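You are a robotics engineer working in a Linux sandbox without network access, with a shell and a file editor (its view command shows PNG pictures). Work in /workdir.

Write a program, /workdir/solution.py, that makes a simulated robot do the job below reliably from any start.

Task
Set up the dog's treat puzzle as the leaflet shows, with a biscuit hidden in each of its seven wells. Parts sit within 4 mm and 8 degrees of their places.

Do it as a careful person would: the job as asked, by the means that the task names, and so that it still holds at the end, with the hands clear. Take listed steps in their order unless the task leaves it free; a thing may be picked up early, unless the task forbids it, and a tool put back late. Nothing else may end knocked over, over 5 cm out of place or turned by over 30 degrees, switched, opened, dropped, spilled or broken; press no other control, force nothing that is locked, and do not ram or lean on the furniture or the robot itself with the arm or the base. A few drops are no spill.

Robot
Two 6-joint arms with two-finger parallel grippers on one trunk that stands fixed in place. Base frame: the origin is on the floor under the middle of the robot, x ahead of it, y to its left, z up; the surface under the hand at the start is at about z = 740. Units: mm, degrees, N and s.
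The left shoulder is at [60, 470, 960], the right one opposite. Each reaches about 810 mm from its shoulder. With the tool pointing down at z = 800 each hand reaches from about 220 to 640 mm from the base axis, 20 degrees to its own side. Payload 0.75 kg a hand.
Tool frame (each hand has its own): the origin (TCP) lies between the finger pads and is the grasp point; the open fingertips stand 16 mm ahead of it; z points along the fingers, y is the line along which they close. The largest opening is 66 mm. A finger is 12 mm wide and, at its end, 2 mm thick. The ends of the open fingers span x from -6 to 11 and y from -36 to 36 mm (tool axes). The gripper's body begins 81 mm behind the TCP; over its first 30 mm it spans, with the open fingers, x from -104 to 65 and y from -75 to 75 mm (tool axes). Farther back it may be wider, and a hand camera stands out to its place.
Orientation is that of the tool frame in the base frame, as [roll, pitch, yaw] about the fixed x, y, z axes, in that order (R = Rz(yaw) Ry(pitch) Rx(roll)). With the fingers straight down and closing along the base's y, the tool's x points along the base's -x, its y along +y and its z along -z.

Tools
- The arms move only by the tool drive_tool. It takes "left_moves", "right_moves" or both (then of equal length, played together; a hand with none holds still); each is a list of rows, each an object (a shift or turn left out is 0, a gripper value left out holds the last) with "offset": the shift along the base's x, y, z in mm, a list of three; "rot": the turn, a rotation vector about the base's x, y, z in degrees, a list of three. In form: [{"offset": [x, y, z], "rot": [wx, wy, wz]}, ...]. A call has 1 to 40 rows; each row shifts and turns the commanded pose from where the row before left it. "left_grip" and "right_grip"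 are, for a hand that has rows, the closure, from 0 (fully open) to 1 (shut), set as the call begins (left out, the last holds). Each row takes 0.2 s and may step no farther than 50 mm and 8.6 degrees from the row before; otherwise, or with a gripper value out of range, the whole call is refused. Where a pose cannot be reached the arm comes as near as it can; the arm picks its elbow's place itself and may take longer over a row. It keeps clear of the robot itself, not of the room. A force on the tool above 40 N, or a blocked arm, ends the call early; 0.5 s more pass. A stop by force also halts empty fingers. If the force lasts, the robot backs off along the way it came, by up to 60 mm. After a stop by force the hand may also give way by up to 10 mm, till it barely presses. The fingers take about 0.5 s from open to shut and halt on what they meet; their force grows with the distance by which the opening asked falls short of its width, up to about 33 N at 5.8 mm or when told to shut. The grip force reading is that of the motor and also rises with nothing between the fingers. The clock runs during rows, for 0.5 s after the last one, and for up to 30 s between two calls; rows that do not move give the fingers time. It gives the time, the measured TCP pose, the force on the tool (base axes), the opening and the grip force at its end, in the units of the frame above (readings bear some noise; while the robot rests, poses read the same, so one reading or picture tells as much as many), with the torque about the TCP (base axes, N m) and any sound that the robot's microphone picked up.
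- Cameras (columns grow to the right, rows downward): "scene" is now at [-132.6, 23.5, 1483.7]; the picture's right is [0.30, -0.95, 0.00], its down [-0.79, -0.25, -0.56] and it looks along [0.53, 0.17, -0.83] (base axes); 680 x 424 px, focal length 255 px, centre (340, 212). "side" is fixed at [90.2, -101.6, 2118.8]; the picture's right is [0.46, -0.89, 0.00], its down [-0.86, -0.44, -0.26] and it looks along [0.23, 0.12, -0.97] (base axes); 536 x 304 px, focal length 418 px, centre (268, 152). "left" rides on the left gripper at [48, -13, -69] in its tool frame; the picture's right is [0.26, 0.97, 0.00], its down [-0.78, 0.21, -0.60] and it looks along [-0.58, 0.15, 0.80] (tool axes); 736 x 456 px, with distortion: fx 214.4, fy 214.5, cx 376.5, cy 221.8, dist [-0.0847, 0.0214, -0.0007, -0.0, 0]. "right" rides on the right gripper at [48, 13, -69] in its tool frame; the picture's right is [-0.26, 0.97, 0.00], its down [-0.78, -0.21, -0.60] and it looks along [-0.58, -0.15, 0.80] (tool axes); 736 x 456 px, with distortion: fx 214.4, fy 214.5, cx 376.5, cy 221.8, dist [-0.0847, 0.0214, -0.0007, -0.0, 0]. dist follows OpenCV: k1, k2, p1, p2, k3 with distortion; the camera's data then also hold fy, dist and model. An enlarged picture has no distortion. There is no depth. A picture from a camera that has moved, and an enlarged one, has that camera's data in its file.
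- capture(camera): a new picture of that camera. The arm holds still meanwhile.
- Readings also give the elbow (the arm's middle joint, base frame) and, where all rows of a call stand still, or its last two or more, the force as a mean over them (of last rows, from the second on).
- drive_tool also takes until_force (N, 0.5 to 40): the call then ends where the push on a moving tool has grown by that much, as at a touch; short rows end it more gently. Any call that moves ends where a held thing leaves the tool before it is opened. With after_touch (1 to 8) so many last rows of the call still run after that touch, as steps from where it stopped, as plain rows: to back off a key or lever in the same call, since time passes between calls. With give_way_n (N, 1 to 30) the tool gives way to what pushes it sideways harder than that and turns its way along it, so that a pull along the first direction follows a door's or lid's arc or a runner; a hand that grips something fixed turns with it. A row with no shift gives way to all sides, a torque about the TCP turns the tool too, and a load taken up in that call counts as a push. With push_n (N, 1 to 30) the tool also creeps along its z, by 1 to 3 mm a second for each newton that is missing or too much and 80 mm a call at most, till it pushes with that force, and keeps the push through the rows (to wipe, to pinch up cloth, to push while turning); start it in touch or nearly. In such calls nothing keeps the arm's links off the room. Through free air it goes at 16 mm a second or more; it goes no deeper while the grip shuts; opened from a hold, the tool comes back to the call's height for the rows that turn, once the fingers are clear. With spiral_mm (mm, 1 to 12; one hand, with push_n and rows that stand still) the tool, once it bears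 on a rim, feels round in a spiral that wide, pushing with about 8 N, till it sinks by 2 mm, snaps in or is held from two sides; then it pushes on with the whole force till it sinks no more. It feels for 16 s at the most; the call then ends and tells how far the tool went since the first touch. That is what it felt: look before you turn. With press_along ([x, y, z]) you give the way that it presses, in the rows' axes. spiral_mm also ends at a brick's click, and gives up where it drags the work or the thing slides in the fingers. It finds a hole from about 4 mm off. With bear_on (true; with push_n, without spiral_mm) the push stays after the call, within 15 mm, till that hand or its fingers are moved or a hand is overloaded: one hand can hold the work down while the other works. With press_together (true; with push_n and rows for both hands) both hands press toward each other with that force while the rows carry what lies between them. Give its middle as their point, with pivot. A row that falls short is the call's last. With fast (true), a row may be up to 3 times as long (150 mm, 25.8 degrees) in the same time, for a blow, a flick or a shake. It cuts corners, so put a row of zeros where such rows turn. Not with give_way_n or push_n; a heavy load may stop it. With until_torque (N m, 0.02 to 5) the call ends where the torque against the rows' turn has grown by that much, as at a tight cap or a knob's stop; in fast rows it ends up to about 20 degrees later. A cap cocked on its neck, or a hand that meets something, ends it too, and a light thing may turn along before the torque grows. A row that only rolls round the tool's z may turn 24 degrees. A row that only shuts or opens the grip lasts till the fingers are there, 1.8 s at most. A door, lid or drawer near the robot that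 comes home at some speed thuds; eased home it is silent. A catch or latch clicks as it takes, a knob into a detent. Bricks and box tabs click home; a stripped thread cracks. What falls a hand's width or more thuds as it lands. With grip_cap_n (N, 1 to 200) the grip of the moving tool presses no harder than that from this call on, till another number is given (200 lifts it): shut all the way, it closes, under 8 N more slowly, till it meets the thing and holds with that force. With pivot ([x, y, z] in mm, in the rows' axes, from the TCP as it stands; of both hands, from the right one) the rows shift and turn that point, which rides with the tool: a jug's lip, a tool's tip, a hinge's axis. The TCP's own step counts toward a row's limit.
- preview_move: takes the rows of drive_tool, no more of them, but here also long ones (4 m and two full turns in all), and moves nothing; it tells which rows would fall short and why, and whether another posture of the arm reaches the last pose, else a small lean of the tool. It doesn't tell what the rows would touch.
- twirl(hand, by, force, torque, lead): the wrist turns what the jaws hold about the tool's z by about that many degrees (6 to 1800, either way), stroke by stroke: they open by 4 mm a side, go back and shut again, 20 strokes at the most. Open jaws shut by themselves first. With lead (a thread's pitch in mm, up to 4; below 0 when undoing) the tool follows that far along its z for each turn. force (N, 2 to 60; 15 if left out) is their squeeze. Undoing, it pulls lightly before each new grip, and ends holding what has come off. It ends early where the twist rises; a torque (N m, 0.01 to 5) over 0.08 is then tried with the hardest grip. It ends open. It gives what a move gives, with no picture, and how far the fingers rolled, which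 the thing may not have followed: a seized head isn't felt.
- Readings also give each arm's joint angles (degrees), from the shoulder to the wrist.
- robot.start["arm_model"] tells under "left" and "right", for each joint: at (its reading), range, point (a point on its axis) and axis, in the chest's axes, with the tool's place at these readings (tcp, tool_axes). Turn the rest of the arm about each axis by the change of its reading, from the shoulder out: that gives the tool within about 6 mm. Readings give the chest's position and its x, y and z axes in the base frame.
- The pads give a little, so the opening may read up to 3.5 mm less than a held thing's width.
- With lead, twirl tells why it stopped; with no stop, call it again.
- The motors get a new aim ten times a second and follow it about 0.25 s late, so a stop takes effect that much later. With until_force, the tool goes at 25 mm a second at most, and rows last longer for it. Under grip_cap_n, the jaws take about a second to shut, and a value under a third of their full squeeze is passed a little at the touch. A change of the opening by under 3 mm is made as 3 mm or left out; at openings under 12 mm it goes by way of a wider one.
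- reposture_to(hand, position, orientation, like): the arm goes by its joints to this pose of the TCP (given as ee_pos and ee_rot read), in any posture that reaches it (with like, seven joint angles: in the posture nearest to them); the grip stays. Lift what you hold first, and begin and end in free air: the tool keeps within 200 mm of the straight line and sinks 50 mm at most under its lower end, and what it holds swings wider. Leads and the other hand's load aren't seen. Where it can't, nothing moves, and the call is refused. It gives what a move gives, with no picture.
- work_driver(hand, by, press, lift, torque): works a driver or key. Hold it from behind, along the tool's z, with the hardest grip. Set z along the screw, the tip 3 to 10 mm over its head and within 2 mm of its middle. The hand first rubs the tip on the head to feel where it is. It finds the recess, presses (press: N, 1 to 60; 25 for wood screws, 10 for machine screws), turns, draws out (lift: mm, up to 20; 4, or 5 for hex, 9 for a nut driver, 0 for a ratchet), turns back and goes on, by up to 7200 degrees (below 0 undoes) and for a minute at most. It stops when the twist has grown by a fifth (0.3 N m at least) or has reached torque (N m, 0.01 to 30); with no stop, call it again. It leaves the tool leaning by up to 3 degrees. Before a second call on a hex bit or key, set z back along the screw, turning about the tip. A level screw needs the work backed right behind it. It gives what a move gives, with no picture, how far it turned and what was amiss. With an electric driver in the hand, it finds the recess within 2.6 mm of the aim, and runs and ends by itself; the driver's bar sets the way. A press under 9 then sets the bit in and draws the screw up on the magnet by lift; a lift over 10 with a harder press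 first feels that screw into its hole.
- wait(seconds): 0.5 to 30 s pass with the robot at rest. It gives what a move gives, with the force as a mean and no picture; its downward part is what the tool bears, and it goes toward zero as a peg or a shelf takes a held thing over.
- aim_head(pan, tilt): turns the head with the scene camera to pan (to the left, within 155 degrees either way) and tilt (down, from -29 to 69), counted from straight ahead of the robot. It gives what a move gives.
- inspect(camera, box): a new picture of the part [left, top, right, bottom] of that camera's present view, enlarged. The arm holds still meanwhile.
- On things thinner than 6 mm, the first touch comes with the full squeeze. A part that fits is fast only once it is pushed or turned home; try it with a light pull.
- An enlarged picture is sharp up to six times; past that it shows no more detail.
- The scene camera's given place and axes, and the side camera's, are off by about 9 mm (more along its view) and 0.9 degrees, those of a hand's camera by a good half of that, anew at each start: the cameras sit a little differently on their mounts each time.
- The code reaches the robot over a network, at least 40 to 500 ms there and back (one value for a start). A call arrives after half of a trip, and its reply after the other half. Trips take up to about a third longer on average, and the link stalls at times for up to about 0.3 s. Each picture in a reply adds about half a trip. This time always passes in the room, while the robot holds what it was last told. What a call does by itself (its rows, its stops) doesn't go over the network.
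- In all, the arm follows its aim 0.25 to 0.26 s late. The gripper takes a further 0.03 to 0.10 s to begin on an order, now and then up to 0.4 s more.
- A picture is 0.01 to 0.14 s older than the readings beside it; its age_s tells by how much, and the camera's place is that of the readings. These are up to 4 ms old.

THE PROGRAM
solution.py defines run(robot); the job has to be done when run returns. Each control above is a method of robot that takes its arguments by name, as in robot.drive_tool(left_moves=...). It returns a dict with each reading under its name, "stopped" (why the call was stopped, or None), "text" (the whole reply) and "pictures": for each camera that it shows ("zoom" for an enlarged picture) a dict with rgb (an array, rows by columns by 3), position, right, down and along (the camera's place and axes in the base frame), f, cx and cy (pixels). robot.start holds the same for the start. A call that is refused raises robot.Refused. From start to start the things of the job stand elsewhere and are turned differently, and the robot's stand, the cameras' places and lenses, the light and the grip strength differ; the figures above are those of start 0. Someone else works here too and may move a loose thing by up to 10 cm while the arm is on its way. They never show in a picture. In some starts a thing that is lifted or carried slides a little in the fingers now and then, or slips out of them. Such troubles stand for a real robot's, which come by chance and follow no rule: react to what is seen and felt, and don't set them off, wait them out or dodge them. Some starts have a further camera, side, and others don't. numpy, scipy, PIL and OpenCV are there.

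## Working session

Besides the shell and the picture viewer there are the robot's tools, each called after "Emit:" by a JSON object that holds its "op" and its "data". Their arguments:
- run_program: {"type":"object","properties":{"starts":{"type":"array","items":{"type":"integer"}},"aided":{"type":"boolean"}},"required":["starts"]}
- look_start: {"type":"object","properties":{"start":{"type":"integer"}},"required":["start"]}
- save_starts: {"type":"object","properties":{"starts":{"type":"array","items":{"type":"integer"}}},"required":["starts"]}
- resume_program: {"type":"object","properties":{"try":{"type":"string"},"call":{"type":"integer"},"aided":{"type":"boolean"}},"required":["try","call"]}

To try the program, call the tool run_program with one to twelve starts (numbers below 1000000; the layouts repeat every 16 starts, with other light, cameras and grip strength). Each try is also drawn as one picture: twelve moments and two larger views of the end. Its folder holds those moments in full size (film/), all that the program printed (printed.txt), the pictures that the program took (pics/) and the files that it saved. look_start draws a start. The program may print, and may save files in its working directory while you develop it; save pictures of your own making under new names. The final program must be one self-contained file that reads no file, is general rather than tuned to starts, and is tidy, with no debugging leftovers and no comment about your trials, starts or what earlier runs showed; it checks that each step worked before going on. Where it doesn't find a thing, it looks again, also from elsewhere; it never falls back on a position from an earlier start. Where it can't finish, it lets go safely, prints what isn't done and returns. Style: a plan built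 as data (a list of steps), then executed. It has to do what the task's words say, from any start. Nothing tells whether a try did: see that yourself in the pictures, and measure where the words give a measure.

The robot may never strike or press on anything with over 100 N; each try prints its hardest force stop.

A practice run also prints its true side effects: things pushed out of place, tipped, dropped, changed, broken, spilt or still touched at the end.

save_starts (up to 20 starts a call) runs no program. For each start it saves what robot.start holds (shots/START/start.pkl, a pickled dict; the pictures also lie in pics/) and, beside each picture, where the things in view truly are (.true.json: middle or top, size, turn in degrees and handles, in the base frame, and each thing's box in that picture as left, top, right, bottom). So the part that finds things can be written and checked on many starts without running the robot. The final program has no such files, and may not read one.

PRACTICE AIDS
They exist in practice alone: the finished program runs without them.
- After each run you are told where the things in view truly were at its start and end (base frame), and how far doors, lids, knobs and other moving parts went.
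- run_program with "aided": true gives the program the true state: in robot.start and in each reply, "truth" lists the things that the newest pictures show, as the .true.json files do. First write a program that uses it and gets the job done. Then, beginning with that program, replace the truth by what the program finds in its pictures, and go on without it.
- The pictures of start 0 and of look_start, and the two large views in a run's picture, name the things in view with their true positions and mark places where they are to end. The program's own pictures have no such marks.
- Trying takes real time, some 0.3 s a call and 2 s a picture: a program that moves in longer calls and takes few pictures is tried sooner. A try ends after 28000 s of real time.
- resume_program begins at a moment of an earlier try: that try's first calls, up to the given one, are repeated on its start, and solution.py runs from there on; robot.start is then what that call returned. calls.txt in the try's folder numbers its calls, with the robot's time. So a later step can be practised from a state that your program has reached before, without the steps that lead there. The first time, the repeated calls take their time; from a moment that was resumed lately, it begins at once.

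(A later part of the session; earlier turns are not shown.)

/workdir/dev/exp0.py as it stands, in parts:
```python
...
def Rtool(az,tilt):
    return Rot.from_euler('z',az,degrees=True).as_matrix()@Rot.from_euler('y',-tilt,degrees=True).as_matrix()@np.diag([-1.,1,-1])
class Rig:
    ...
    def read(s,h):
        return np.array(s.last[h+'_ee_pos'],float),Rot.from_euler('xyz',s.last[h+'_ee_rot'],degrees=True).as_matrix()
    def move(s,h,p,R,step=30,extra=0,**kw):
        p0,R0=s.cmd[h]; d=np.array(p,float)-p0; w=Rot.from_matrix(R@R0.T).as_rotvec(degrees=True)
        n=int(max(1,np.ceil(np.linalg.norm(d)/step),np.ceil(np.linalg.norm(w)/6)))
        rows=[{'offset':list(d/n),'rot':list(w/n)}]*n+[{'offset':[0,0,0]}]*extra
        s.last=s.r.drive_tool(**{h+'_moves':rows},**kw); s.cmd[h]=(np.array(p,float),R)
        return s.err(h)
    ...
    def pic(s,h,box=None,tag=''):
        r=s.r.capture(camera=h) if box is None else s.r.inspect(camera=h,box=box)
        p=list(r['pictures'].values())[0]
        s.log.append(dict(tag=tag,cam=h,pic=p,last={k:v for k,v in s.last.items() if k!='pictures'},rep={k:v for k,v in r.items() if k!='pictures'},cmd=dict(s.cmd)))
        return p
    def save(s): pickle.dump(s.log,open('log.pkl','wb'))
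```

Emit:
{"op": "run_program", "data": {"starts": [3]}}

```text
start 3: the program ran to its end; ended at 67 s after 68 calls; force stops 0; side effects: none; picture: runs/004_start3/film.png
truly, at the start (base frame, mm): dog puzzle board middle [450.0, -10.0, 759.0], turned -90.0 degrees; round dog biscuit middle [340.0, -455.0, 747.0], turned 177.0 degrees; round dog biscuit middle [416.0, -213.0, 754.0], turned -107.0 degrees; round dog biscuit middle [269.0, -188.0, 747.0], turned 57.0 degrees; round dog biscuit middle [443.0, -391.0, 751.0], turned 70.0 degrees; round dog biscuit middle [402.0, -280.0, 754.0], turned 90.0 degrees; round dog biscuit middle [747.0, -461.0, 747.0], turned -108.0 degrees; round dog biscuit middle [526.0, -372.0, 754.0], turned 35.0 degrees; blue sliding cover middle [691.0, 418.0, 753.0], turned 65.0 degrees; red sliding cover middle [490.0, 162.0, 760.0], turned -93.0 degrees; yellow sliding cover middle [309.0, 94.0, 753.0], turned 135.0 degrees; bone stop block middle [682.0, 270.0, 754.0], turned -125.0 degrees; green hiding cup middle [445.0, 454.0, 762.0], turned 18.0 degrees; orange hiding cup middle [337.0, 175.0, 769.0], turned -177.0 degrees; orange hiding cup middle [472.0, -274.0, 769.0], turned -119.0 degrees; green hiding cup middle [618.0, -79.0, 762.0], turned -6.0 degrees
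truly, at the end (base frame, mm): dog puzzle board middle [450.0, -10.0, 759.0], turned -90.0 degrees; round dog biscuit middle [340.0, -455.0, 747.0], turned 177.0 degrees; round dog biscuit middle [416.0, -213.0, 754.0], turned -107.0 degrees; round dog biscuit middle [269.0, -188.0, 747.0], turned 57.0 degrees; round dog biscuit middle [443.0, -391.0, 751.0], turned 70.0 degrees; round dog biscuit middle [402.0, -280.0, 754.0], turned 90.0 degrees; round dog biscuit middle [747.0, -461.0, 747.0], turned -108.0 degrees; round dog biscuit middle [526.0, -372.0, 754.0], turned 35.0 degrees; blue sliding cover middle [691.0, 418.0, 753.0], turned 65.0 degrees; red sliding cover middle [490.0, 162.0, 760.0], turned -93.0 degrees; yellow sliding cover middle [309.0, 94.0, 753.0], turned 135.0 degrees; bone stop block middle [682.0, 270.0, 754.0], turned -125.0 degrees; green hiding cup middle [445.0, 454.0, 762.0], turned 18.0 degrees; orange hiding cup middle [337.0, 175.0, 769.0], turned -177.0 degrees; orange hiding cup middle [472.0, -274.0, 769.0], turned -119.0 degrees; green hiding cup middle [618.0, -79.0, 762.0], turned -6.0 degrees

1 1 [[-0.3, -3.8, -8.3], [-0.5, -4.4, -8.1], [-0.6, -4.8, -7.7], [-0.4, -4.4, -5.3], [-0.3, -3.8, -3.2], [-0.5, -3.3, -1.3], [-0.6, -3.9, -1.0], [0.1, -3.2, 1.5]]
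1 -1 [[-0.1, -2.1, 1.2], [-0.4, -1.5, 0.4], [-0.8, -1.2, -1.4], [-1.9, -1.1, -4.0], [-2.2, -0.9, -5.7], [-2.0, -0.4, -6.3], [-2.2, -0.5, -7.7], [-2.2, -1.1, -10.4]]
2 1 [[-2.4, -1.4, -11.7], [-2.4, -1.5, -12.6], [-2.7, -1.9, -13.1], [-3.2, -2.4, -14.0], [-3.0, -2.3, -14.7], [-3.1, -2.7, -15.3], [-3.2, -2.9, -15.8], [-2.7, -2.3, -14.0]]
2 -1 [[-2.5, -2.3, -12.7], [-2.3, -2.2, -11.6], [-2.2, -2.2, -10.5], [-1.8, -1.8, -9.7], [-1.5, -1.6, -9.0], [-1.2, -1.5, -8.1], [-1.5, -1.6, -8.1], [-1.6, -1.7, -8.1]]
[-2.7 -1.2  1.7  0.4  0.7 -0. ]
[-1.9 -6.7 -4.4 -0.3  1.3  0.3]
time_s: 63.0
left_ee_pos: [278.9, 400.2, 1002.9]
left_ee_rot: [-179.4, -0.2, -179.9]
left_wrist_force: [0.7, -0.8, -0.3]
left_moment: [0.0, -0.03, -0.02]
left_finger_gap: 66.0
left_gripper_force: 0.0
left_joint angles: [17.1, -23.5, 0.0, 124.3, 0.7, 79.3, 17.1]
left_elbow: [-1.9, 488.9, 1258.9]
right_ee_pos: [493.1, 73.3, 815.6]
right_ee_rot: [179.0, 33.9, -129.3]
right_wrist_force: [-7.2, -11.0, 2.0]
right_moment: [-0.13, 0.14, 0.01]
right_finger_gap: 66.0
right_gripper_force: 0.1
right_joint angles: [51.3, 61.3, 0.0, 42.2, 0.9, 42.6, -0.3]
right_elbow: [243.0, -242.0, 1052.2]
right joints allow a turn about the tool's z of: [170.0, -170.0]
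chest position: [-0.1, 0.1, 959.8]
chest axes: [[1.0, 0.0, 0.0], [0.0, 1.0, 0.0], [0.0, 0.0, 1.0]]
head pan, tilt: [6.7, 46.2]
[  3.   42.2 -41.1   8.2 -15.6  24.4]
[  31.1   40.1 -132.1   10.   -24.6   23.4]
time_s: 66.6
left_ee_pos: [278.8, 400.2, 1003.0]
left_ee_rot: [-179.4, -0.2, -179.9]
left_wrist_force: [0.6, -0.1, 0.1]
left_moment: [-0.04, -0.01, 0.01]
left_finger_gap: 66.0
left_gripper_force: 0.1
left_joint angles: [17.1, -23.5, 0.0, 124.3, 0.7, 79.3, 17.1]
left_elbow: [-1.9, 488.9, 1258.9]
right_ee_pos: [481.1, 30.1, 867.9]
right_ee_rot: [175.3, 16.0, -156.4]
right_wrist_force: [-3.7, -3.7, 1.6]
right_moment: [0.11, -0.14, 0.04]
right_finger_gap: 66.0
right_gripper_force: 0.0
right_joint angles: [50.8, 67.5, 0.0, 14.9, -3.1, 81.2, 26.6]
right_elbow: [249.0, -236.8, 1020.1]
right hand out of reach, approached as far as the arm can: row 1 (row 1: the arm is stretched; short by 17.0 mm and 2.0 degrees)
right joints allow a turn about the tool's z of: [140.0, -200.0]
chest position: [-0.1, 0.1, 959.8]
chest axes: [[1.0, 0.0, 0.0], [0.0, 1.0, 0.0], [0.0, 0.0, 1.0]]
head pan, tilt: [6.7, 46.2]
```

```bash
cd /workdir; head -14 runs/004_start3/printed.txt; ls runs/004_start3 runs/004_start3/pics; python3 -c "
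import cv2,numpy as np,pickle
L=pickle.load(open('runs/004_start3/log.pkl','rb'))
ims=[l['pic']['rgb'][...,::-1] for l in L]
print([(l['tag'],l['pic']['rgb'].shape,l['pic']['f'],l['pic']['cx'],l['pic']['cy']) for l in L])
ims=[cv2.resize(i,(736,456)) for i in ims]
cv2.imwrite('pics/m1.png',np.vstack([np.hstack(ims[:2]),np.hstack(ims[2:4]),np.hstack(ims[4:6])]))
"
```

```text
[-0.1 -1.9  2.7 -0.3  0.7 -0.1]
[-3.3 -1.8  1.4  0.3  0.8 -0.1]
still [-2.3 -1.2  0.4  0.3  0.8 -0. ]
still [-2.2 -1.2  0.4  0.3  0.8 -0. ]
still [-2.1 -1.1  0.5  0.3  0.8 -0. ]
{'stopped': None, 'text': 'taken', 'taken': ''}
[-1.7 -0.8  0.   0.5  0.9 -0. ]
[-1.2 -1.3 -0.4  0.4  0.8 -0. ] 26.0
[-1.3 -1.1 -1.4  0.4  0.8 -0. ]
0 1 [[-2.3, -1.2, -1.4], [-2.4, -1.6, -1.2], [-3.0, -1.0, 0.1], [-3.0, -0.8, 1.0], [-2.7, -0.6, 0.8], [-2.5, 0.0, 1.4], [-2.5, -1.0, 1.3], [-2.9, -0.6, 1.1]]
0 -1 [[-1.8, -0.6, 1.1], [-0.7, -0.6, 1.0], [-0.6, -1.5, -1.1], [0.0, -2.2, -2.6], [0.4, -2.6, -3.9], [0.9, -2.6, -4.8], [0.6, -3.0, -6.3], [0.3, -3.2, -8.3]]
1 1 [[-0.3, -3.8, -8.3], [-0.5, -4.4, -8.1], [-0.6, -4.8, -7.7], [-0.4, -4.4, -5.3], [-0.3, -3.8, -3.2], [-0.5, -3.3, -1.3], [-0.6, -3.9, -1.0], [0.1, -3.2, 1.5]]
1 -1 [[-0.1, -2.1, 1.2], [-0.4, -1.5, 0.4], [-0.8, -1.2, -1.4], [-1.9, -1.1, -4.0], [-2.2, -0.9, -5.7], [-2.0, -0.4, -6.3], [-2.2, -0.5, -7.7], [-2.2, -1.1, -10.4]]
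2 1 [[-2.4, -1.4, -11.7], [-2.4, -1.5, -12.6], [-2.7, -1.9, -13.1], [-3.2, -2.4, -14.0], [-3.0, -2.3, -14.7], [-3.1, -2.7, -15.3], [-3.2, -2.9, -15.8], [-2.7, -2.3, -14.0]]
runs/004_start3:
calls.txt
film
film.png
log.pkl
pics
printed.txt
solution.py

runs/004_start3/pics:
000_left.json
000_left.png
000_right.json
000_right.png
000_scene.json
000_scene.png
000_side.json
000_side.png
007_right.json
007_right.png
009_right.json
009_right.png
010_zoom.json
010_zoom.png
013_right.json
013_right.png
072_right.json
072_right.png
075_right.json
075_right.png
077_right.json
077_right.png
079_right.json
079_right.png
[('a', (456, 736, 3), 214.4, 376.5, 221.8), ('shut', (456, 736, 3), 214.4, 376.5, 221.8), ('shutzoom', (454, 736, 3), 766.1, 369.7, 263.3), ('half', (456, 736, 3), 214.4, 376.5, 221.8), ('b', (456, 736, 3), 214.4, 376.5, 221.8), ('c', (456, 736, 3), 214.4, 376.5, 221.8), ('d', (456, 736, 3), 214.4, 376.5, 221.8), ('e', (456, 736, 3), 214.4, 376.5, 221.8)]
```

View /workdir/pics/m1.png

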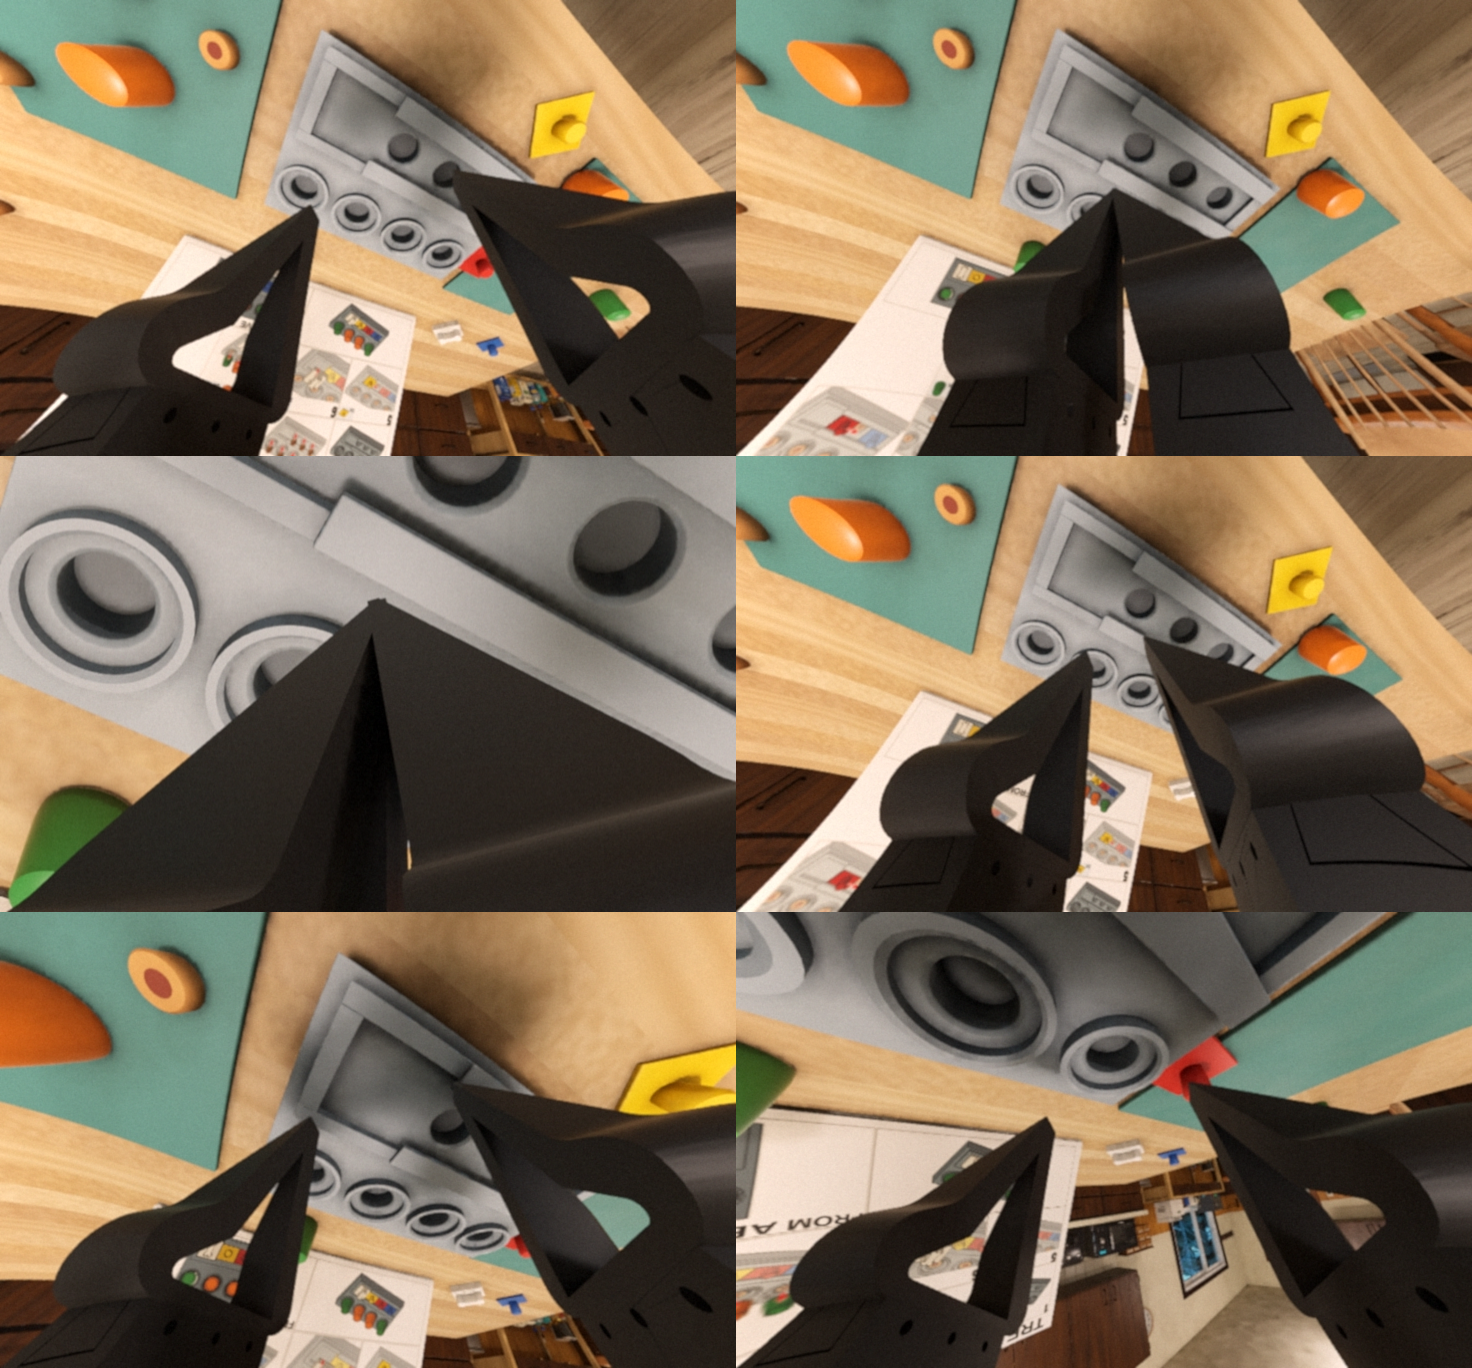

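```bash
cd /workdir; python3 -c "
import cv2,numpy as np
i=cv2.imread('runs/002_start0/pics/005_zoom.png')[70:350,90:570]
i=cv2.resize(i,None,fx=3.3,fy=3.3,interpolation=cv2.INTER_CUBIC)
cv2.imwrite('pics/m1.png',i)
"
```

```text
(no output)
```

View /workdir/pics/m1.png

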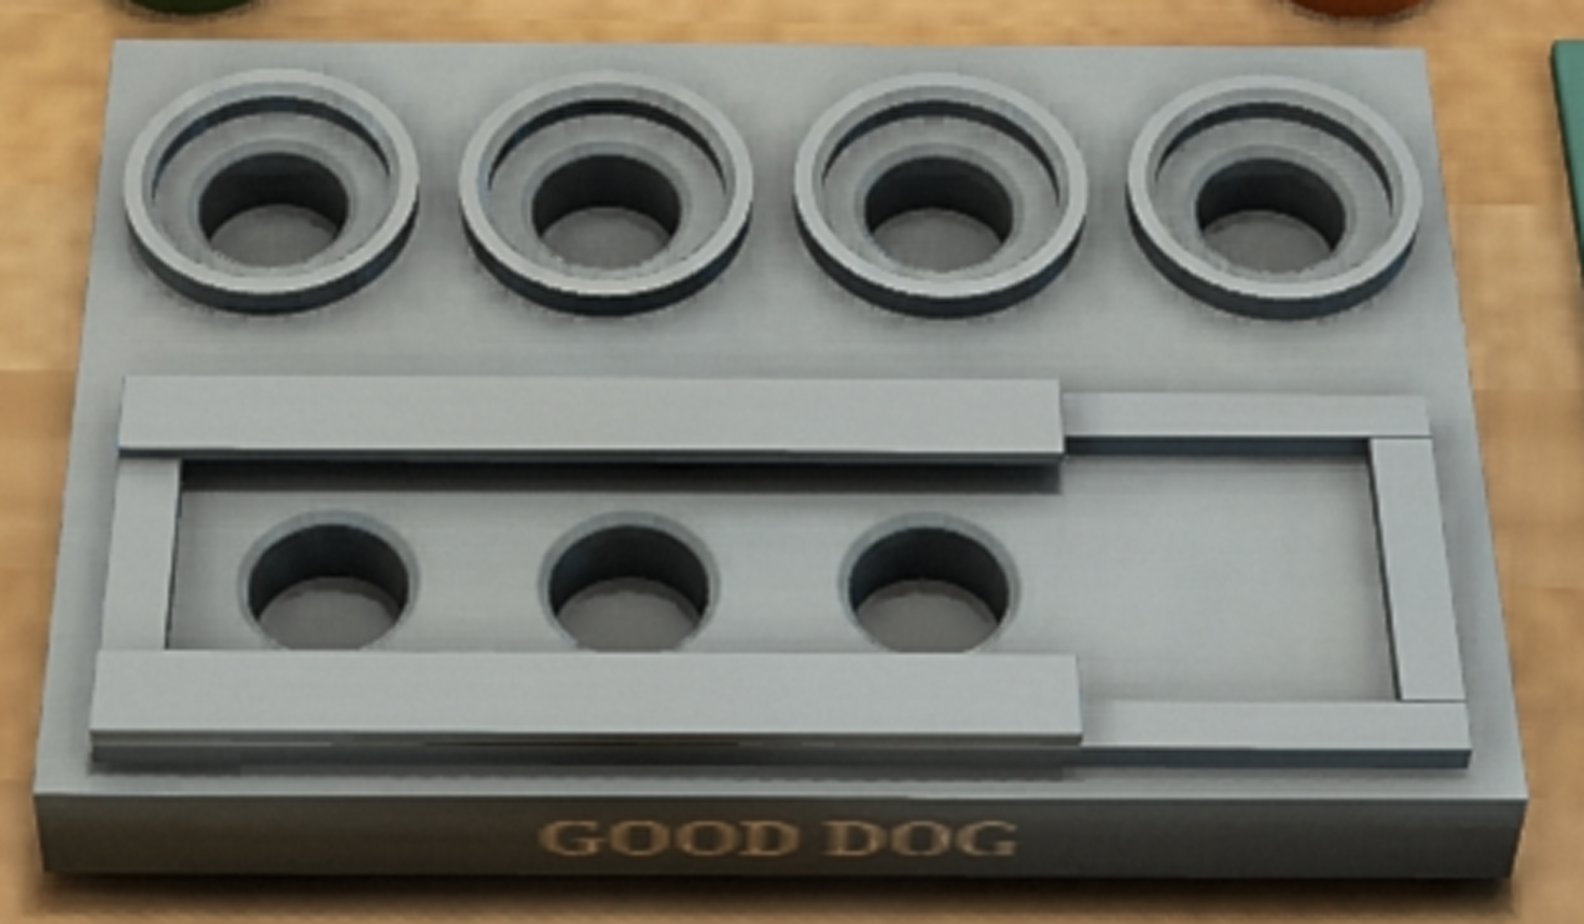

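```bash
cd /workdir; cat > dev/kin.py <<'E'
import numpy as np
from scipy.spatial.transform import Rotation as Rot
SH={'left':np.array([60.,470,960]),'right':np.array([60.,-470,960])}
L1=np.hypot(300,60);A1=np.arctan2(60,300);L2=300.;L3=199.8
def rz(a): c,s=np.cos(a),np.sin(a); return np.array([[c,-s,0],[s,c,0],[0,0,1.]])
def ry(a): c,s=np.cos(a),np.sin(a); return np.array([[c,0,s],[0,1.,0],[-s,0,c]])
def fk(h,q):
    q=np.radians(q)
    R=rz(q[0]); p=SH[h]+R@ry(q[1]+A1)@[0,0,L1]
    R=R@ry(q[1]+q[2]); p=p+R@[0,0,L2]
    R=R@rz(q[3])@ry(q[4])@rz(q[5])
    return p+R[:,2]*L3,R
def ik(h,p,R):
    w=p-R[:,2]*L3-SH[h]; a=np.arctan2(w[1],w[0]); r=np.hypot(w[0],w[1]); d=np.hypot(r,w[2])
    c=(d*d-L1*L1-L2*L2)/(2*L1*L2)
    if abs(c)>1: return None
    e=np.arccos(c); s=np.arctan2(r,w[2])-np.arctan2(L2*np.sin(e),L1+L2*np.cos(e))
    M=(rz(a)@ry(s+e)).T@R
    return np.degrees([a,s-A1,e+A1,np.arctan2(M[1,2],M[0,2]),np.arccos(np.clip(M[2,2],-1,1)),np.arctan2(M[2,1],-M[2,0])])
E
python3 - <<'E'
import sys; sys.path.insert(0,'dev')
from kin import *
import pickle
L=pickle.load(open('runs/004_start3/log.pkl','rb'))
np.set_printoptions(precision=2,suppress=True)
for l in L[::2]:
  for h in ('left','right'):
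    r=l['last']; p=np.array(r[h+'_ee_pos']);R=Rot.from_euler('xyz',r[h+'_ee_rot'],degrees=True).as_matrix()
    print(h,ik(h,p,R),r[h+'_joint angles'])
E
cat dev/kin.py dev/exp0.py > solution.py; cat >> solution.py <<'E'
def zoom(g,h,X,half,tag):
    c=g.cam[h]; p,R=g.read(h)
    pos=p+R@c[0]; A=R@c[1]
    d=A.T@(np.array(X,float)-pos); x=d[:2]/d[2]; r2=x@x; x=x*(1-0.0847*r2+0.0214*r2*r2)
    u,v=376.5+214.4*x[0],221.8+214.4*x[1]; w=max(61,half*214.4/d[2])
    u=np.clip(u,w,736-w); v=np.clip(v,w*.62,456-w*.62)
    g.pic(h,[int(u-w),int(v-w*.62),int(u+w),int(v+w*.62)],tag)
def run(robot):
    g=Rig(robot); g.cam={}
    for h in('left','right'):
        p,R=g.read(h); c=robot.start['pictures'][h]
        g.cam[h]=(R.T@(c['position']-p),R.T@np.array([c['right'],c['down'],c['along']]).T)
    g.move('right',[280,-400,1000],Rtool(0,0))
    for az in (0,-50,-100,40):
        for X,n in (([440,205,755],'cover'),([440,295,755],'bone')):
            R=Rtool(az,0); g.move('left',np.array(X)+[0,0,50]+rz(np.radians(az))@[15 if az in(0,-100) else -10,0,0],R,extra=3); zoom(g,'left',X,65,n)
    g.move('left',[450,250,900],Rtool(-30,0))
    g.move('left',[440,60,850],Rtool(-50,0),extra=3); g.pic('left',tag='board'); zoom(g,'left',[410,40,770],80,'boardz')
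    g.move('left',[440,60,850],Rtool(-120,0),extra=3); g.pic('left',tag='board'); zoom(g,'left',[480,80,770],60,'boardz')
    g.move('left',[280,400,1000],Rtool(0,0))
    for P,az,X in (([440,-80,830],45,[395,-80,770]),([440,-80,830],0,[395,-80,770]),([400,-30,830],90,[395,-80,770]),([490,-90,830],45,[475,-100,770]),([440,-60,890],90,[440,-60,770]),([440,-60,890],130,[440,-60,770]),([440,-100,890],-20,[440,-60,770])):
        g.move('right',P,Rtool(az,0),extra=3); g.pic('right',tag='board'); zoom(g,'right',X,70,'boardz')
    g.move('right',[400,-300,900],Rtool(0,0))
    for az in (0,60):
        g.move('right',[402,-280,800],Rtool(az,0),extra=3); zoom(g,'right',[402,-280,755],30,'biscuit')
    g.move('right',[341,-431,830],Rtool(0,0),extra=3); zoom(g,'right',[341,-431,765],55,'cup')
    g.move('right',[300,-431,830],Rtool(0,20),extra=3); zoom(g,'right',[341,-431,765],55,'cup')
    g.save()
    rng=np.random.default_rng(0); H=[]
    for h,P,az,t in (('right',[350,-400,900],0,0),('right',[420,-80,880],45,0),('right',[490,60,880],50,33),('left',[420,200,880],-40,0),('left',[490,-20,880],-50,30)):
        g.move(h,P,Rtool(az,t),extra=2)
        q0=ik(h,*g.cmd[h]); q=q0.copy()
        for i in range(40):
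            q=q0+rng.normal(size=6)*[1.2,1.2,1.8,1.5,1.5,2] if i%4==0 else q+rng.normal(size=6)*0.6
            g.move(h,*fk(h,q),step=15)
            a=ik(h,*g.read(h)); f=g.last[h+'_wrist_force']
            g.move(h,*fk(h,q),extra=2)
            H.append((h,q.copy(),a,ik(h,*g.read(h)),f,g.last['time_s']))
        if t: g.move(h,[300,400*(1 if h=='left' else -1),950],Rtool(0,0))
    pickle.dump(H,open('hyst.pkl','wb'))
E
```

```text
left [-17.29 -22.97 124.17  -0.6   79.35 -17.18] [17.3, -22.9, 0.0, 124.1, 0.6, 79.4, 17.2]
right [49.3  40.9  58.15  0.84 81.29  4.17] [49.3, 41.0, 0.0, 58.0, 0.9, 81.3, 4.2]
left [-17.29 -23.01 124.22  -0.6   79.34 -17.27] [17.3, -22.9, 0.0, 124.1, 0.6, 79.4, 17.2]
right [49.22 40.95 58.17  1.03 81.11  4.06] [49.2, 41.1, 0.0, 58.0, 1.0, 81.2, 4.1]
left [-17.14 -23.55 124.37  -0.64  79.2  -17.12] [17.1, -23.5, 0.0, 124.3, 0.7, 79.3, 17.1]
right [47.17 41.89 74.16  0.9  64.12  1.78] [47.2, 42.0, 0.0, 74.1, 0.8, 64.1, 1.7]
left [-17.14 -23.58 124.37  -0.64  79.22 -17.12] [17.1, -23.5, 0.0, 124.3, 0.7, 79.3, 17.1]
right [50.87 66.01 19.73 -3.3  77.12 26.51] [50.9, 66.4, 0.0, 19.1, -3.3, 77.4, 26.5]
```

Emit:
{"op": "run_program", "data": {"starts": [7]}}

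```text
start 7: the program ran to its end; ended at 654 s after 462 calls; force stops 0; side effects: none; picture: runs/005_start7/film.png
truly, at the start (base frame, mm): dog puzzle board middle [439.0, -5.0, 759.0], turned -97.0 degrees; round dog biscuit middle [283.0, -202.0, 747.0], turned -122.0 degrees; round dog biscuit middle [289.0, -37.0, 747.0], turned 57.0 degrees; round dog biscuit middle [579.0, -186.0, 751.0], turned -159.0 degrees; round dog biscuit middle [562.0, -337.0, 754.0], turned 34.0 degrees; round dog biscuit middle [402.0, -280.0, 754.0], turned 90.0 degrees; round dog biscuit middle [296.0, -101.0, 747.0], turned -88.0 degrees; round dog biscuit middle [487.0, -507.0, 747.0], turned 160.0 degrees; blue sliding cover middle [440.0, 205.0, 760.0], turned -90.0 degrees; red sliding cover middle [380.0, 469.0, 753.0], turned 88.0 degrees; yellow sliding cover middle [522.0, 215.0, 760.0], turned 78.0 degrees; bone stop block middle [440.0, 295.0, 761.0], turned -90.0 degrees; green hiding cup middle [705.0, 231.0, 762.0], turned -3.0 degrees; orange hiding cup middle [597.0, 53.0, 762.0], turned -75.0 degrees; orange hiding cup middle [341.0, -431.0, 762.0], turned 58.0 degrees; green hiding cup middle [585.0, -83.0, 762.0], turned -9.0 degrees
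truly, at the end (base frame, mm): dog puzzle board middle [439.0, -5.0, 759.0], turned -97.0 degrees; round dog biscuit middle [283.0, -202.0, 747.0], turned -122.0 degrees; round dog biscuit middle [289.0, -37.0, 747.0], turned 57.0 degrees; round dog biscuit middle [579.0, -186.0, 751.0], turned -159.0 degrees; round dog biscuit middle [562.0, -337.0, 754.0], turned 34.0 degrees; round dog biscuit middle [402.0, -280.0, 754.0], turned 90.0 degrees; round dog biscuit middle [296.0, -101.0, 747.0], turned -88.0 degrees; round dog biscuit middle [487.0, -507.0, 747.0], turned 160.0 degrees; blue sliding cover middle [440.0, 205.0, 760.0], turned -90.0 degrees; red sliding cover middle [380.0, 469.0, 753.0], turned 88.0 degrees; yellow sliding cover middle [522.0, 215.0, 760.0], turned 78.0 degrees; bone stop block middle [440.0, 295.0, 761.0], turned -90.0 degrees; green hiding cup middle [705.0, 231.0, 762.0], turned -3.0 degrees; orange hiding cup middle [597.0, 53.0, 762.0], turned -75.0 degrees; orange hiding cup middle [341.0, -431.0, 762.0], turned 58.0 degrees; green hiding cup middle [585.0, -83.0, 762.0], turned -9.0 degrees
```

```bash
cd /workdir; python3 - <<'E'
import cv2,numpy as np,pickle
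L=pickle.load(open('runs/005_start7/log.pkl','rb'))
print([(i,l['tag']) for i,l in enumerate(L)])
ims=[cv2.resize(l['pic']['rgb'][...,::-1],(736,456)) for l in L]
idx=[0,1,4,5,26,29]
ims=[ims[i] for i in idx]
cv2.imwrite('pics/m1.png',np.vstack([np.hstack(ims[:2]),np.hstack(ims[2:4]),np.hstack(ims[4:6])]))
import importlib
print(importlib.util.find_spec('matplotlib'))
E
```

```text
[(0, 'cover'), (1, 'bone'), (2, 'cover'), (3, 'bone'), (4, 'cover'), (5, 'bone'), (6, 'cover'), (7, 'bone'), (8, 'board'), (9, 'boardz'), (10, 'board'), (11, 'boardz'), (12, 'board'), (13, 'boardz'), (14, 'board'), (15, 'boardz'), (16, 'board'), (17, 'boardz'), (18, 'board'), (19, 'boardz'), (20, 'board'), (21, 'boardz'), (22, 'board'), (23, 'boardz'), (24, 'board'), (25, 'boardz'), (26, 'biscuit'), (27, 'biscuit'), (28, 'cup'), (29, 'cup')]Traceback (most recent call last):
  File "<stdin>", line 9, in <module>
AttributeError: module 'importlib' has no attribute 'util'
```

View /workdir/pics/m1.png

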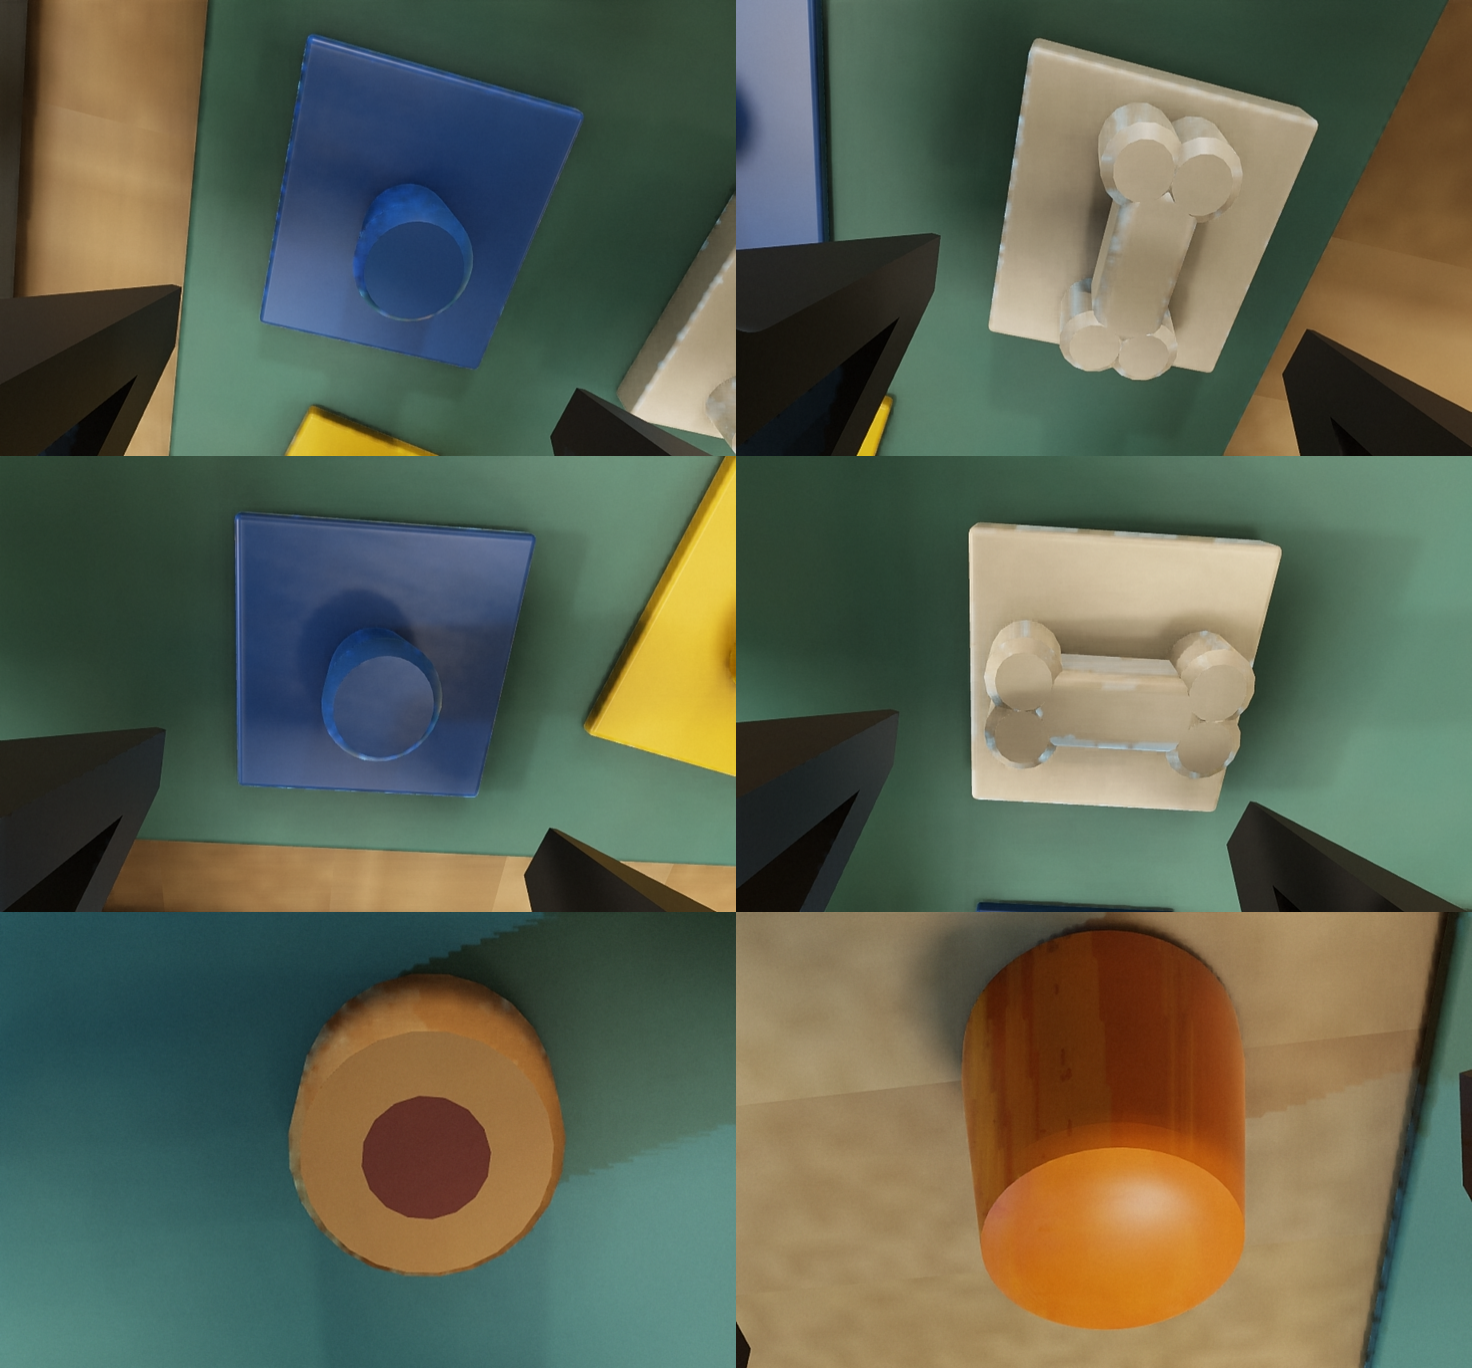

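```bash
cd /workdir; python3 -c "import matplotlib; print(matplotlib.__version__)"; python3 -c "import numba" ; python3 -c "import mujoco"; python3 - <<'E'
import numpy as np,pickle,cv2
H=pickle.load(open('runs/005_start7/hyst.pkl','rb'))
np.set_printoptions(precision=2,suppress=True,linewidth=150)
img=np.full((5*230,6*260,3),255,np.uint8)
for k in range(5):
    S=H[k*40:(k+1)*40]
    qc=np.array([s[1] for s in S]);a=np.array([s[2] for s in S]);b=np.array([s[3] for s in S])
    print(S[0][0],qc.mean(0), 'creep',np.abs(b-a).mean(0))
    for j in range(6):
        x=a[1:,j]-b[:-1,j]; y=a[1:,j]-qc[1:,j]; y2=b[1:,j]-qc[1:,j]
        ox,oy=j*260+130,k*230+115
        cv2.line(img,(ox-120,oy),(ox+120,oy),(0,0,0));cv2.line(img,(ox,oy-110),(ox,oy+110),(0,0,0))
        for t in (-1,1): cv2.line(img,(ox-120,oy+50*t),(ox+120,oy+50*t),(200,200,200))
        for xx,yy,y3 in zip(x,y,y2):
            cv2.circle(img,(int(ox+np.clip(xx,-3,3)*40),int(oy-yy*50)),2,(255,0,0),-1)
            cv2.circle(img,(int(ox+np.clip(xx,-3,3)*40),int(oy-y3*50)),2,(0,0,255),-1)
cv2.imwrite('pics/m1.png',img)
E
```

```text
right [ 14.16  -2.3  125.11  -0.41  56.47  13.99] creep [0.04 0.04 0.08 0.05 0.06 0.08]
right [47.48 40.76 63.51 -0.39 75.4   1.6 ] creep [0.03 0.04 0.08 0.04 0.07 0.04]
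right [51.06 53.73 44.3  -1.   49.37  1.27] creep [0.03 0.05 0.12 0.08 0.12 0.09]
left [-37.58  24.41  91.51  -0.41  64.42   2.51] creep [0.03 0.04 0.08 0.06 0.08 0.06]
left [-49.25  46.88  56.78  -1.55  46.38   2.28] creep [0.03 0.04 0.1  0.09 0.09 0.09]Traceback (most recent call last):
  File "<string>", line 1, in <module>
    import matplotlib; print(matplotlib.__version__)
    ^^^^^^^^^^^^^^^^^
ModuleNotFoundError: No module named 'matplotlib'
Traceback (most recent call last):
  File "<string>", line 1, in <module>
    import numba
ModuleNotFoundError: No module named 'numba'
```

View /workdir/pics/m1.png

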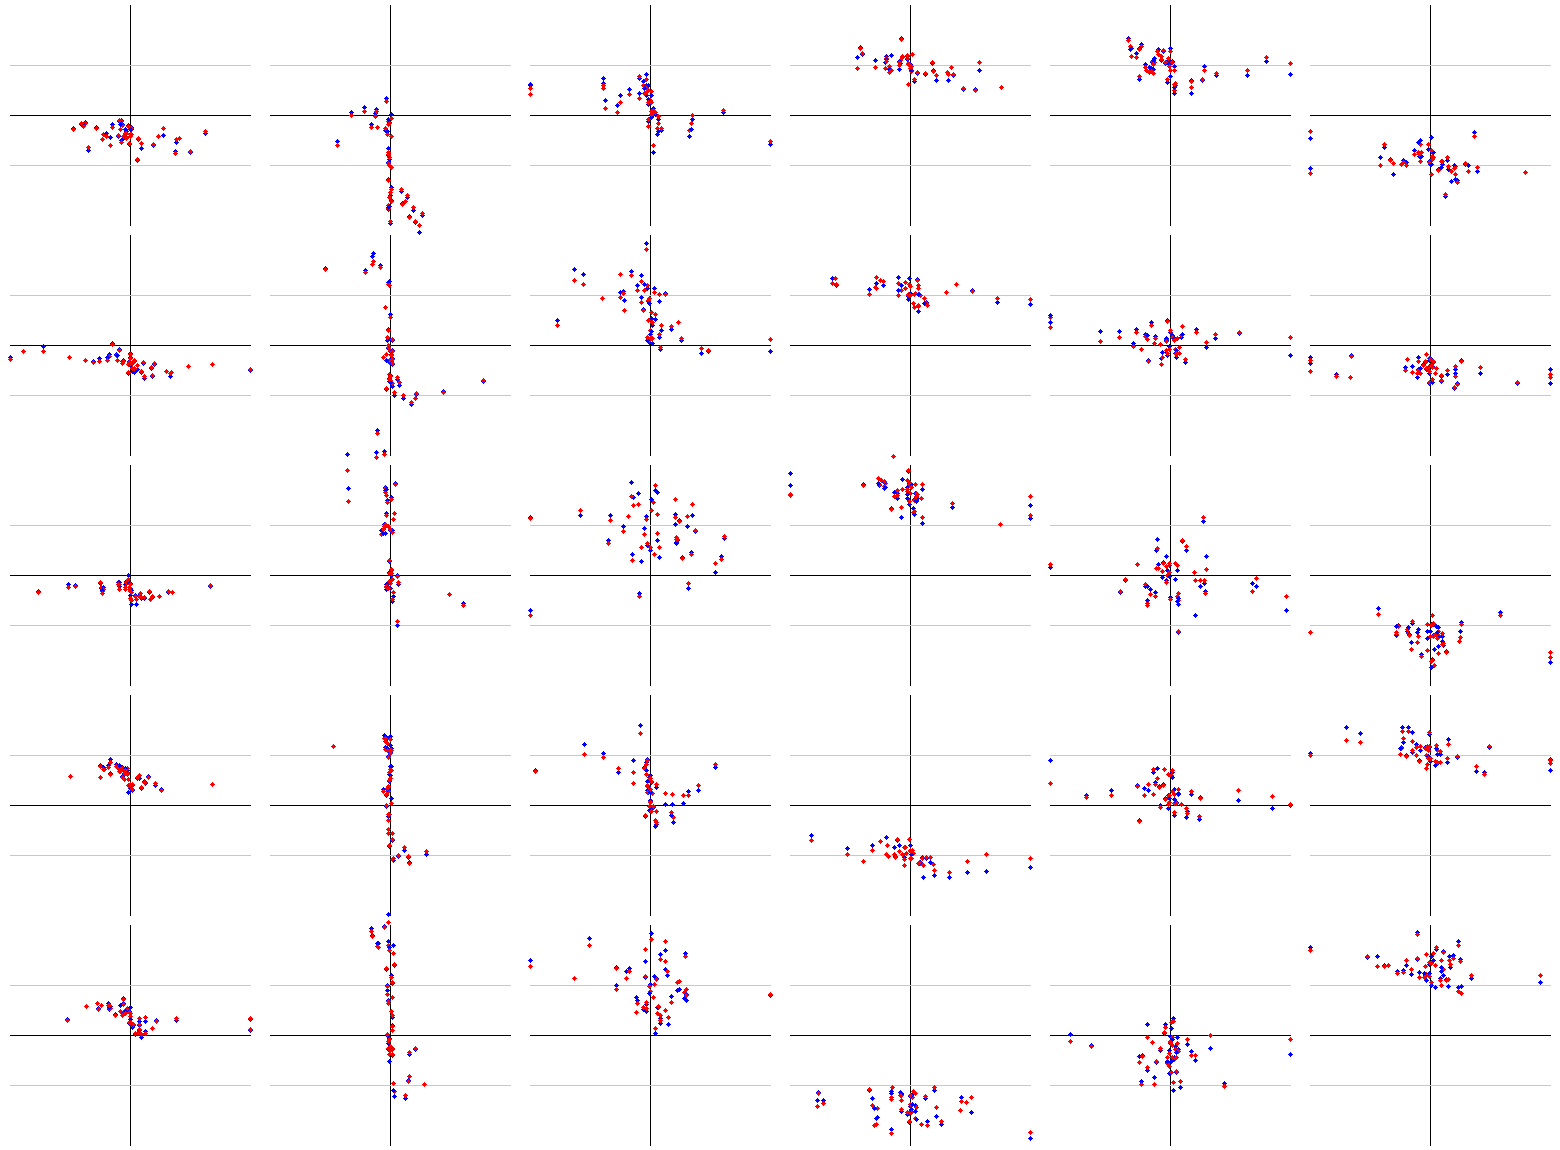

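```bash
cd /workdir; python3 - <<'E'
import numpy as np,json,cv2
from scipy.optimize import least_squares
from scipy.spatial.transform import Rotation as Rot
np.set_printoptions(precision=1,suppress=True)
c=json.load(open('runs/002_start0/pics/005_zoom.json'))
A=np.array([c['right'],c['down'],c['along']]).T; P=np.array(c['position'])
px=lambda u,v:np.array([(u+.5)/3.3+90,(v+.5)/3.3+70])
Rb=Rot.from_euler('z',-89,degrees=True).as_matrix(); t=np.array([458,-20,740.])
A=Rb.T@A;P=Rb.T@(P-t)
def cam(x): return Rot.from_rotvec(x[:3]).as_matrix()@A,P+x[3:6]
def proj(x,X):
    a,p=cam(x); d=(np.array(X)-p)@a; return np.array([c['cx'],c['cy']])+c['f']*d[:2]/d[2]
obs=[(114,41),(1423,48),(1527,799),(35,793),(44,871),(1512,878)]
def res(x):
    z=x[6]; X=[(-130,88,z),(130,88,z),(130,-88,z),(-130,-88,z),(-130,-88,x[7]),(130,-88,x[7])]
    return np.r_[np.concatenate([proj(x,a)-px(*o) for a,o in zip(X,obs)]),x[:3]*20,x[3:6]/30,x[7]]
s=least_squares(res,[0,0,0,0,0,0,24,0]); x=s.x; print(x,s.fun)
def bp(u,v,z):
    a,p=cam(x); q=px(u,v); d=a@[(q[0]-c['cx'])/c['f'],(q[1]-c['cy'])/c['f'],1]; return p+d*(z-p[2])/d[2]
z=x[6]
for n,pts,dz in (('wall top entry',[(1062,392),(1424,397),(1431,436),(1369,437),(1400,699),(1465,701),(1470,750),(1083,747),(181,460),(165,648)],7),('wall foot',[(1468,767),(1370,457),(92,770)],0),
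  ('lip top',[(124,376),(1059,380),(1064,452),(119,447),(98,650),(1077,655),(1082,737),(91,731)],11),
  ('well chamfer',[(238,583),(420,583),(330,511),(538,585),(720,585),(838,587),(1020,587)],0),('well',[(248,592),(409,592),(330,524)],-2),('well floor',[(330,577)],-18),
  ('ring outer',[(124,183),(419,183),(272,68),(272,294),(460,185),(753,185),(794,186),(1087,186),(1127,188),(1422,188)],7),('ring foot',[(272,314)],0),('ring in',[(141,183),(403,183)],7),('ring in2',[(152,190),(391,190),(272,97)],5),('fwell',[(198,212),(349,212),(274,152)],-2)):
    print(n,[bp(u,v,z+dz).round(1).tolist() for u,v in pts])
E
python3 - <<'E'
import cv2,numpy as np,pickle
L=pickle.load(open('/workdir/runs/005_start7/log.pkl','rb'))
ims=[cv2.resize(L[i]['pic']['rgb'][...,::-1],(736,456)) for i in (9,13,17,19)]
cv2.imwrite('/workdir/pics/m1.png',np.vstack([np.hstack(ims[:2]),np.hstack(ims[2:4])]))
E
```

```text
[-0.  -0.   0.   4.6 -7.7  5.3 24.5 -0. ] [ 0.1 -0.2  0.1  0.2  0.4  0.  -0.4  0.1  0.3  0.2 -0.4 -0.3 -0.1 -0.3
  0.2  0.2 -0.3  0.2 -0. ]
wall top entry [[52.6, -4.3, 31.5], [119.6, -5.1, 31.5], [120.0, -14.1, 31.5], [108.5, -14.4, 31.5], [108.4, -72.0, 31.5], [119.8, -72.4, 31.5], [119.5, -82.6, 31.5], [52.1, -82.3, 31.5], [-108.7, -21.0, 31.5], [-108.7, -62.4, 31.5]]
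wall foot [[120.2, -81.4, 24.5], [109.5, -13.6, 24.5], [-120.3, -83.2, 24.5]]
lip top [[-120.1, -4.9, 35.5], [51.8, -4.7, 35.5], [51.8, -21.3, 35.5], [-119.7, -21.2, 35.5], [-119.9, -65.7, 35.5], [51.7, -65.9, 35.5], [51.6, -83.0, 35.5], [-119.7, -82.6, 35.5]]
well chamfer [[-97.4, -43.2, 24.5], [-64.7, -43.1, 24.5], [-81.6, -27.1, 24.5], [-43.5, -43.4, 24.5], [-10.7, -43.2, 24.5], [10.6, -43.5, 24.5], [43.4, -43.3, 24.5]]
well [[-95.7, -43.8, 22.5], [-66.7, -43.6, 22.5], [-81.7, -28.5, 22.5]]
well floor [[-82.3, -28.7, 6.5]]
ring outer [[-124.2, 45.0, 31.5], [-67.9, 45.4, 31.5], [-97.7, 74.7, 31.5], [-94.4, 17.9, 31.5], [-60.1, 45.0, 31.5], [-4.0, 45.4, 31.5], [3.9, 45.2, 31.5], [60.1, 45.7, 31.5], [67.8, 45.2, 31.5], [124.5, 45.7, 31.5]]
ring foot [[-94.8, 18.8, 24.5]]
ring in [[-121.0, 45.0, 31.5], [-71.0, 45.4, 31.5]]
ring in2 [[-119.0, 45.0, 29.5], [-73.3, 45.3, 29.5], [-97.4, 68.9, 29.5]]
fwell [[-110.7, 45.5, 22.5], [-81.6, 45.7, 22.5], [-96.9, 60.8, 22.5]]
```

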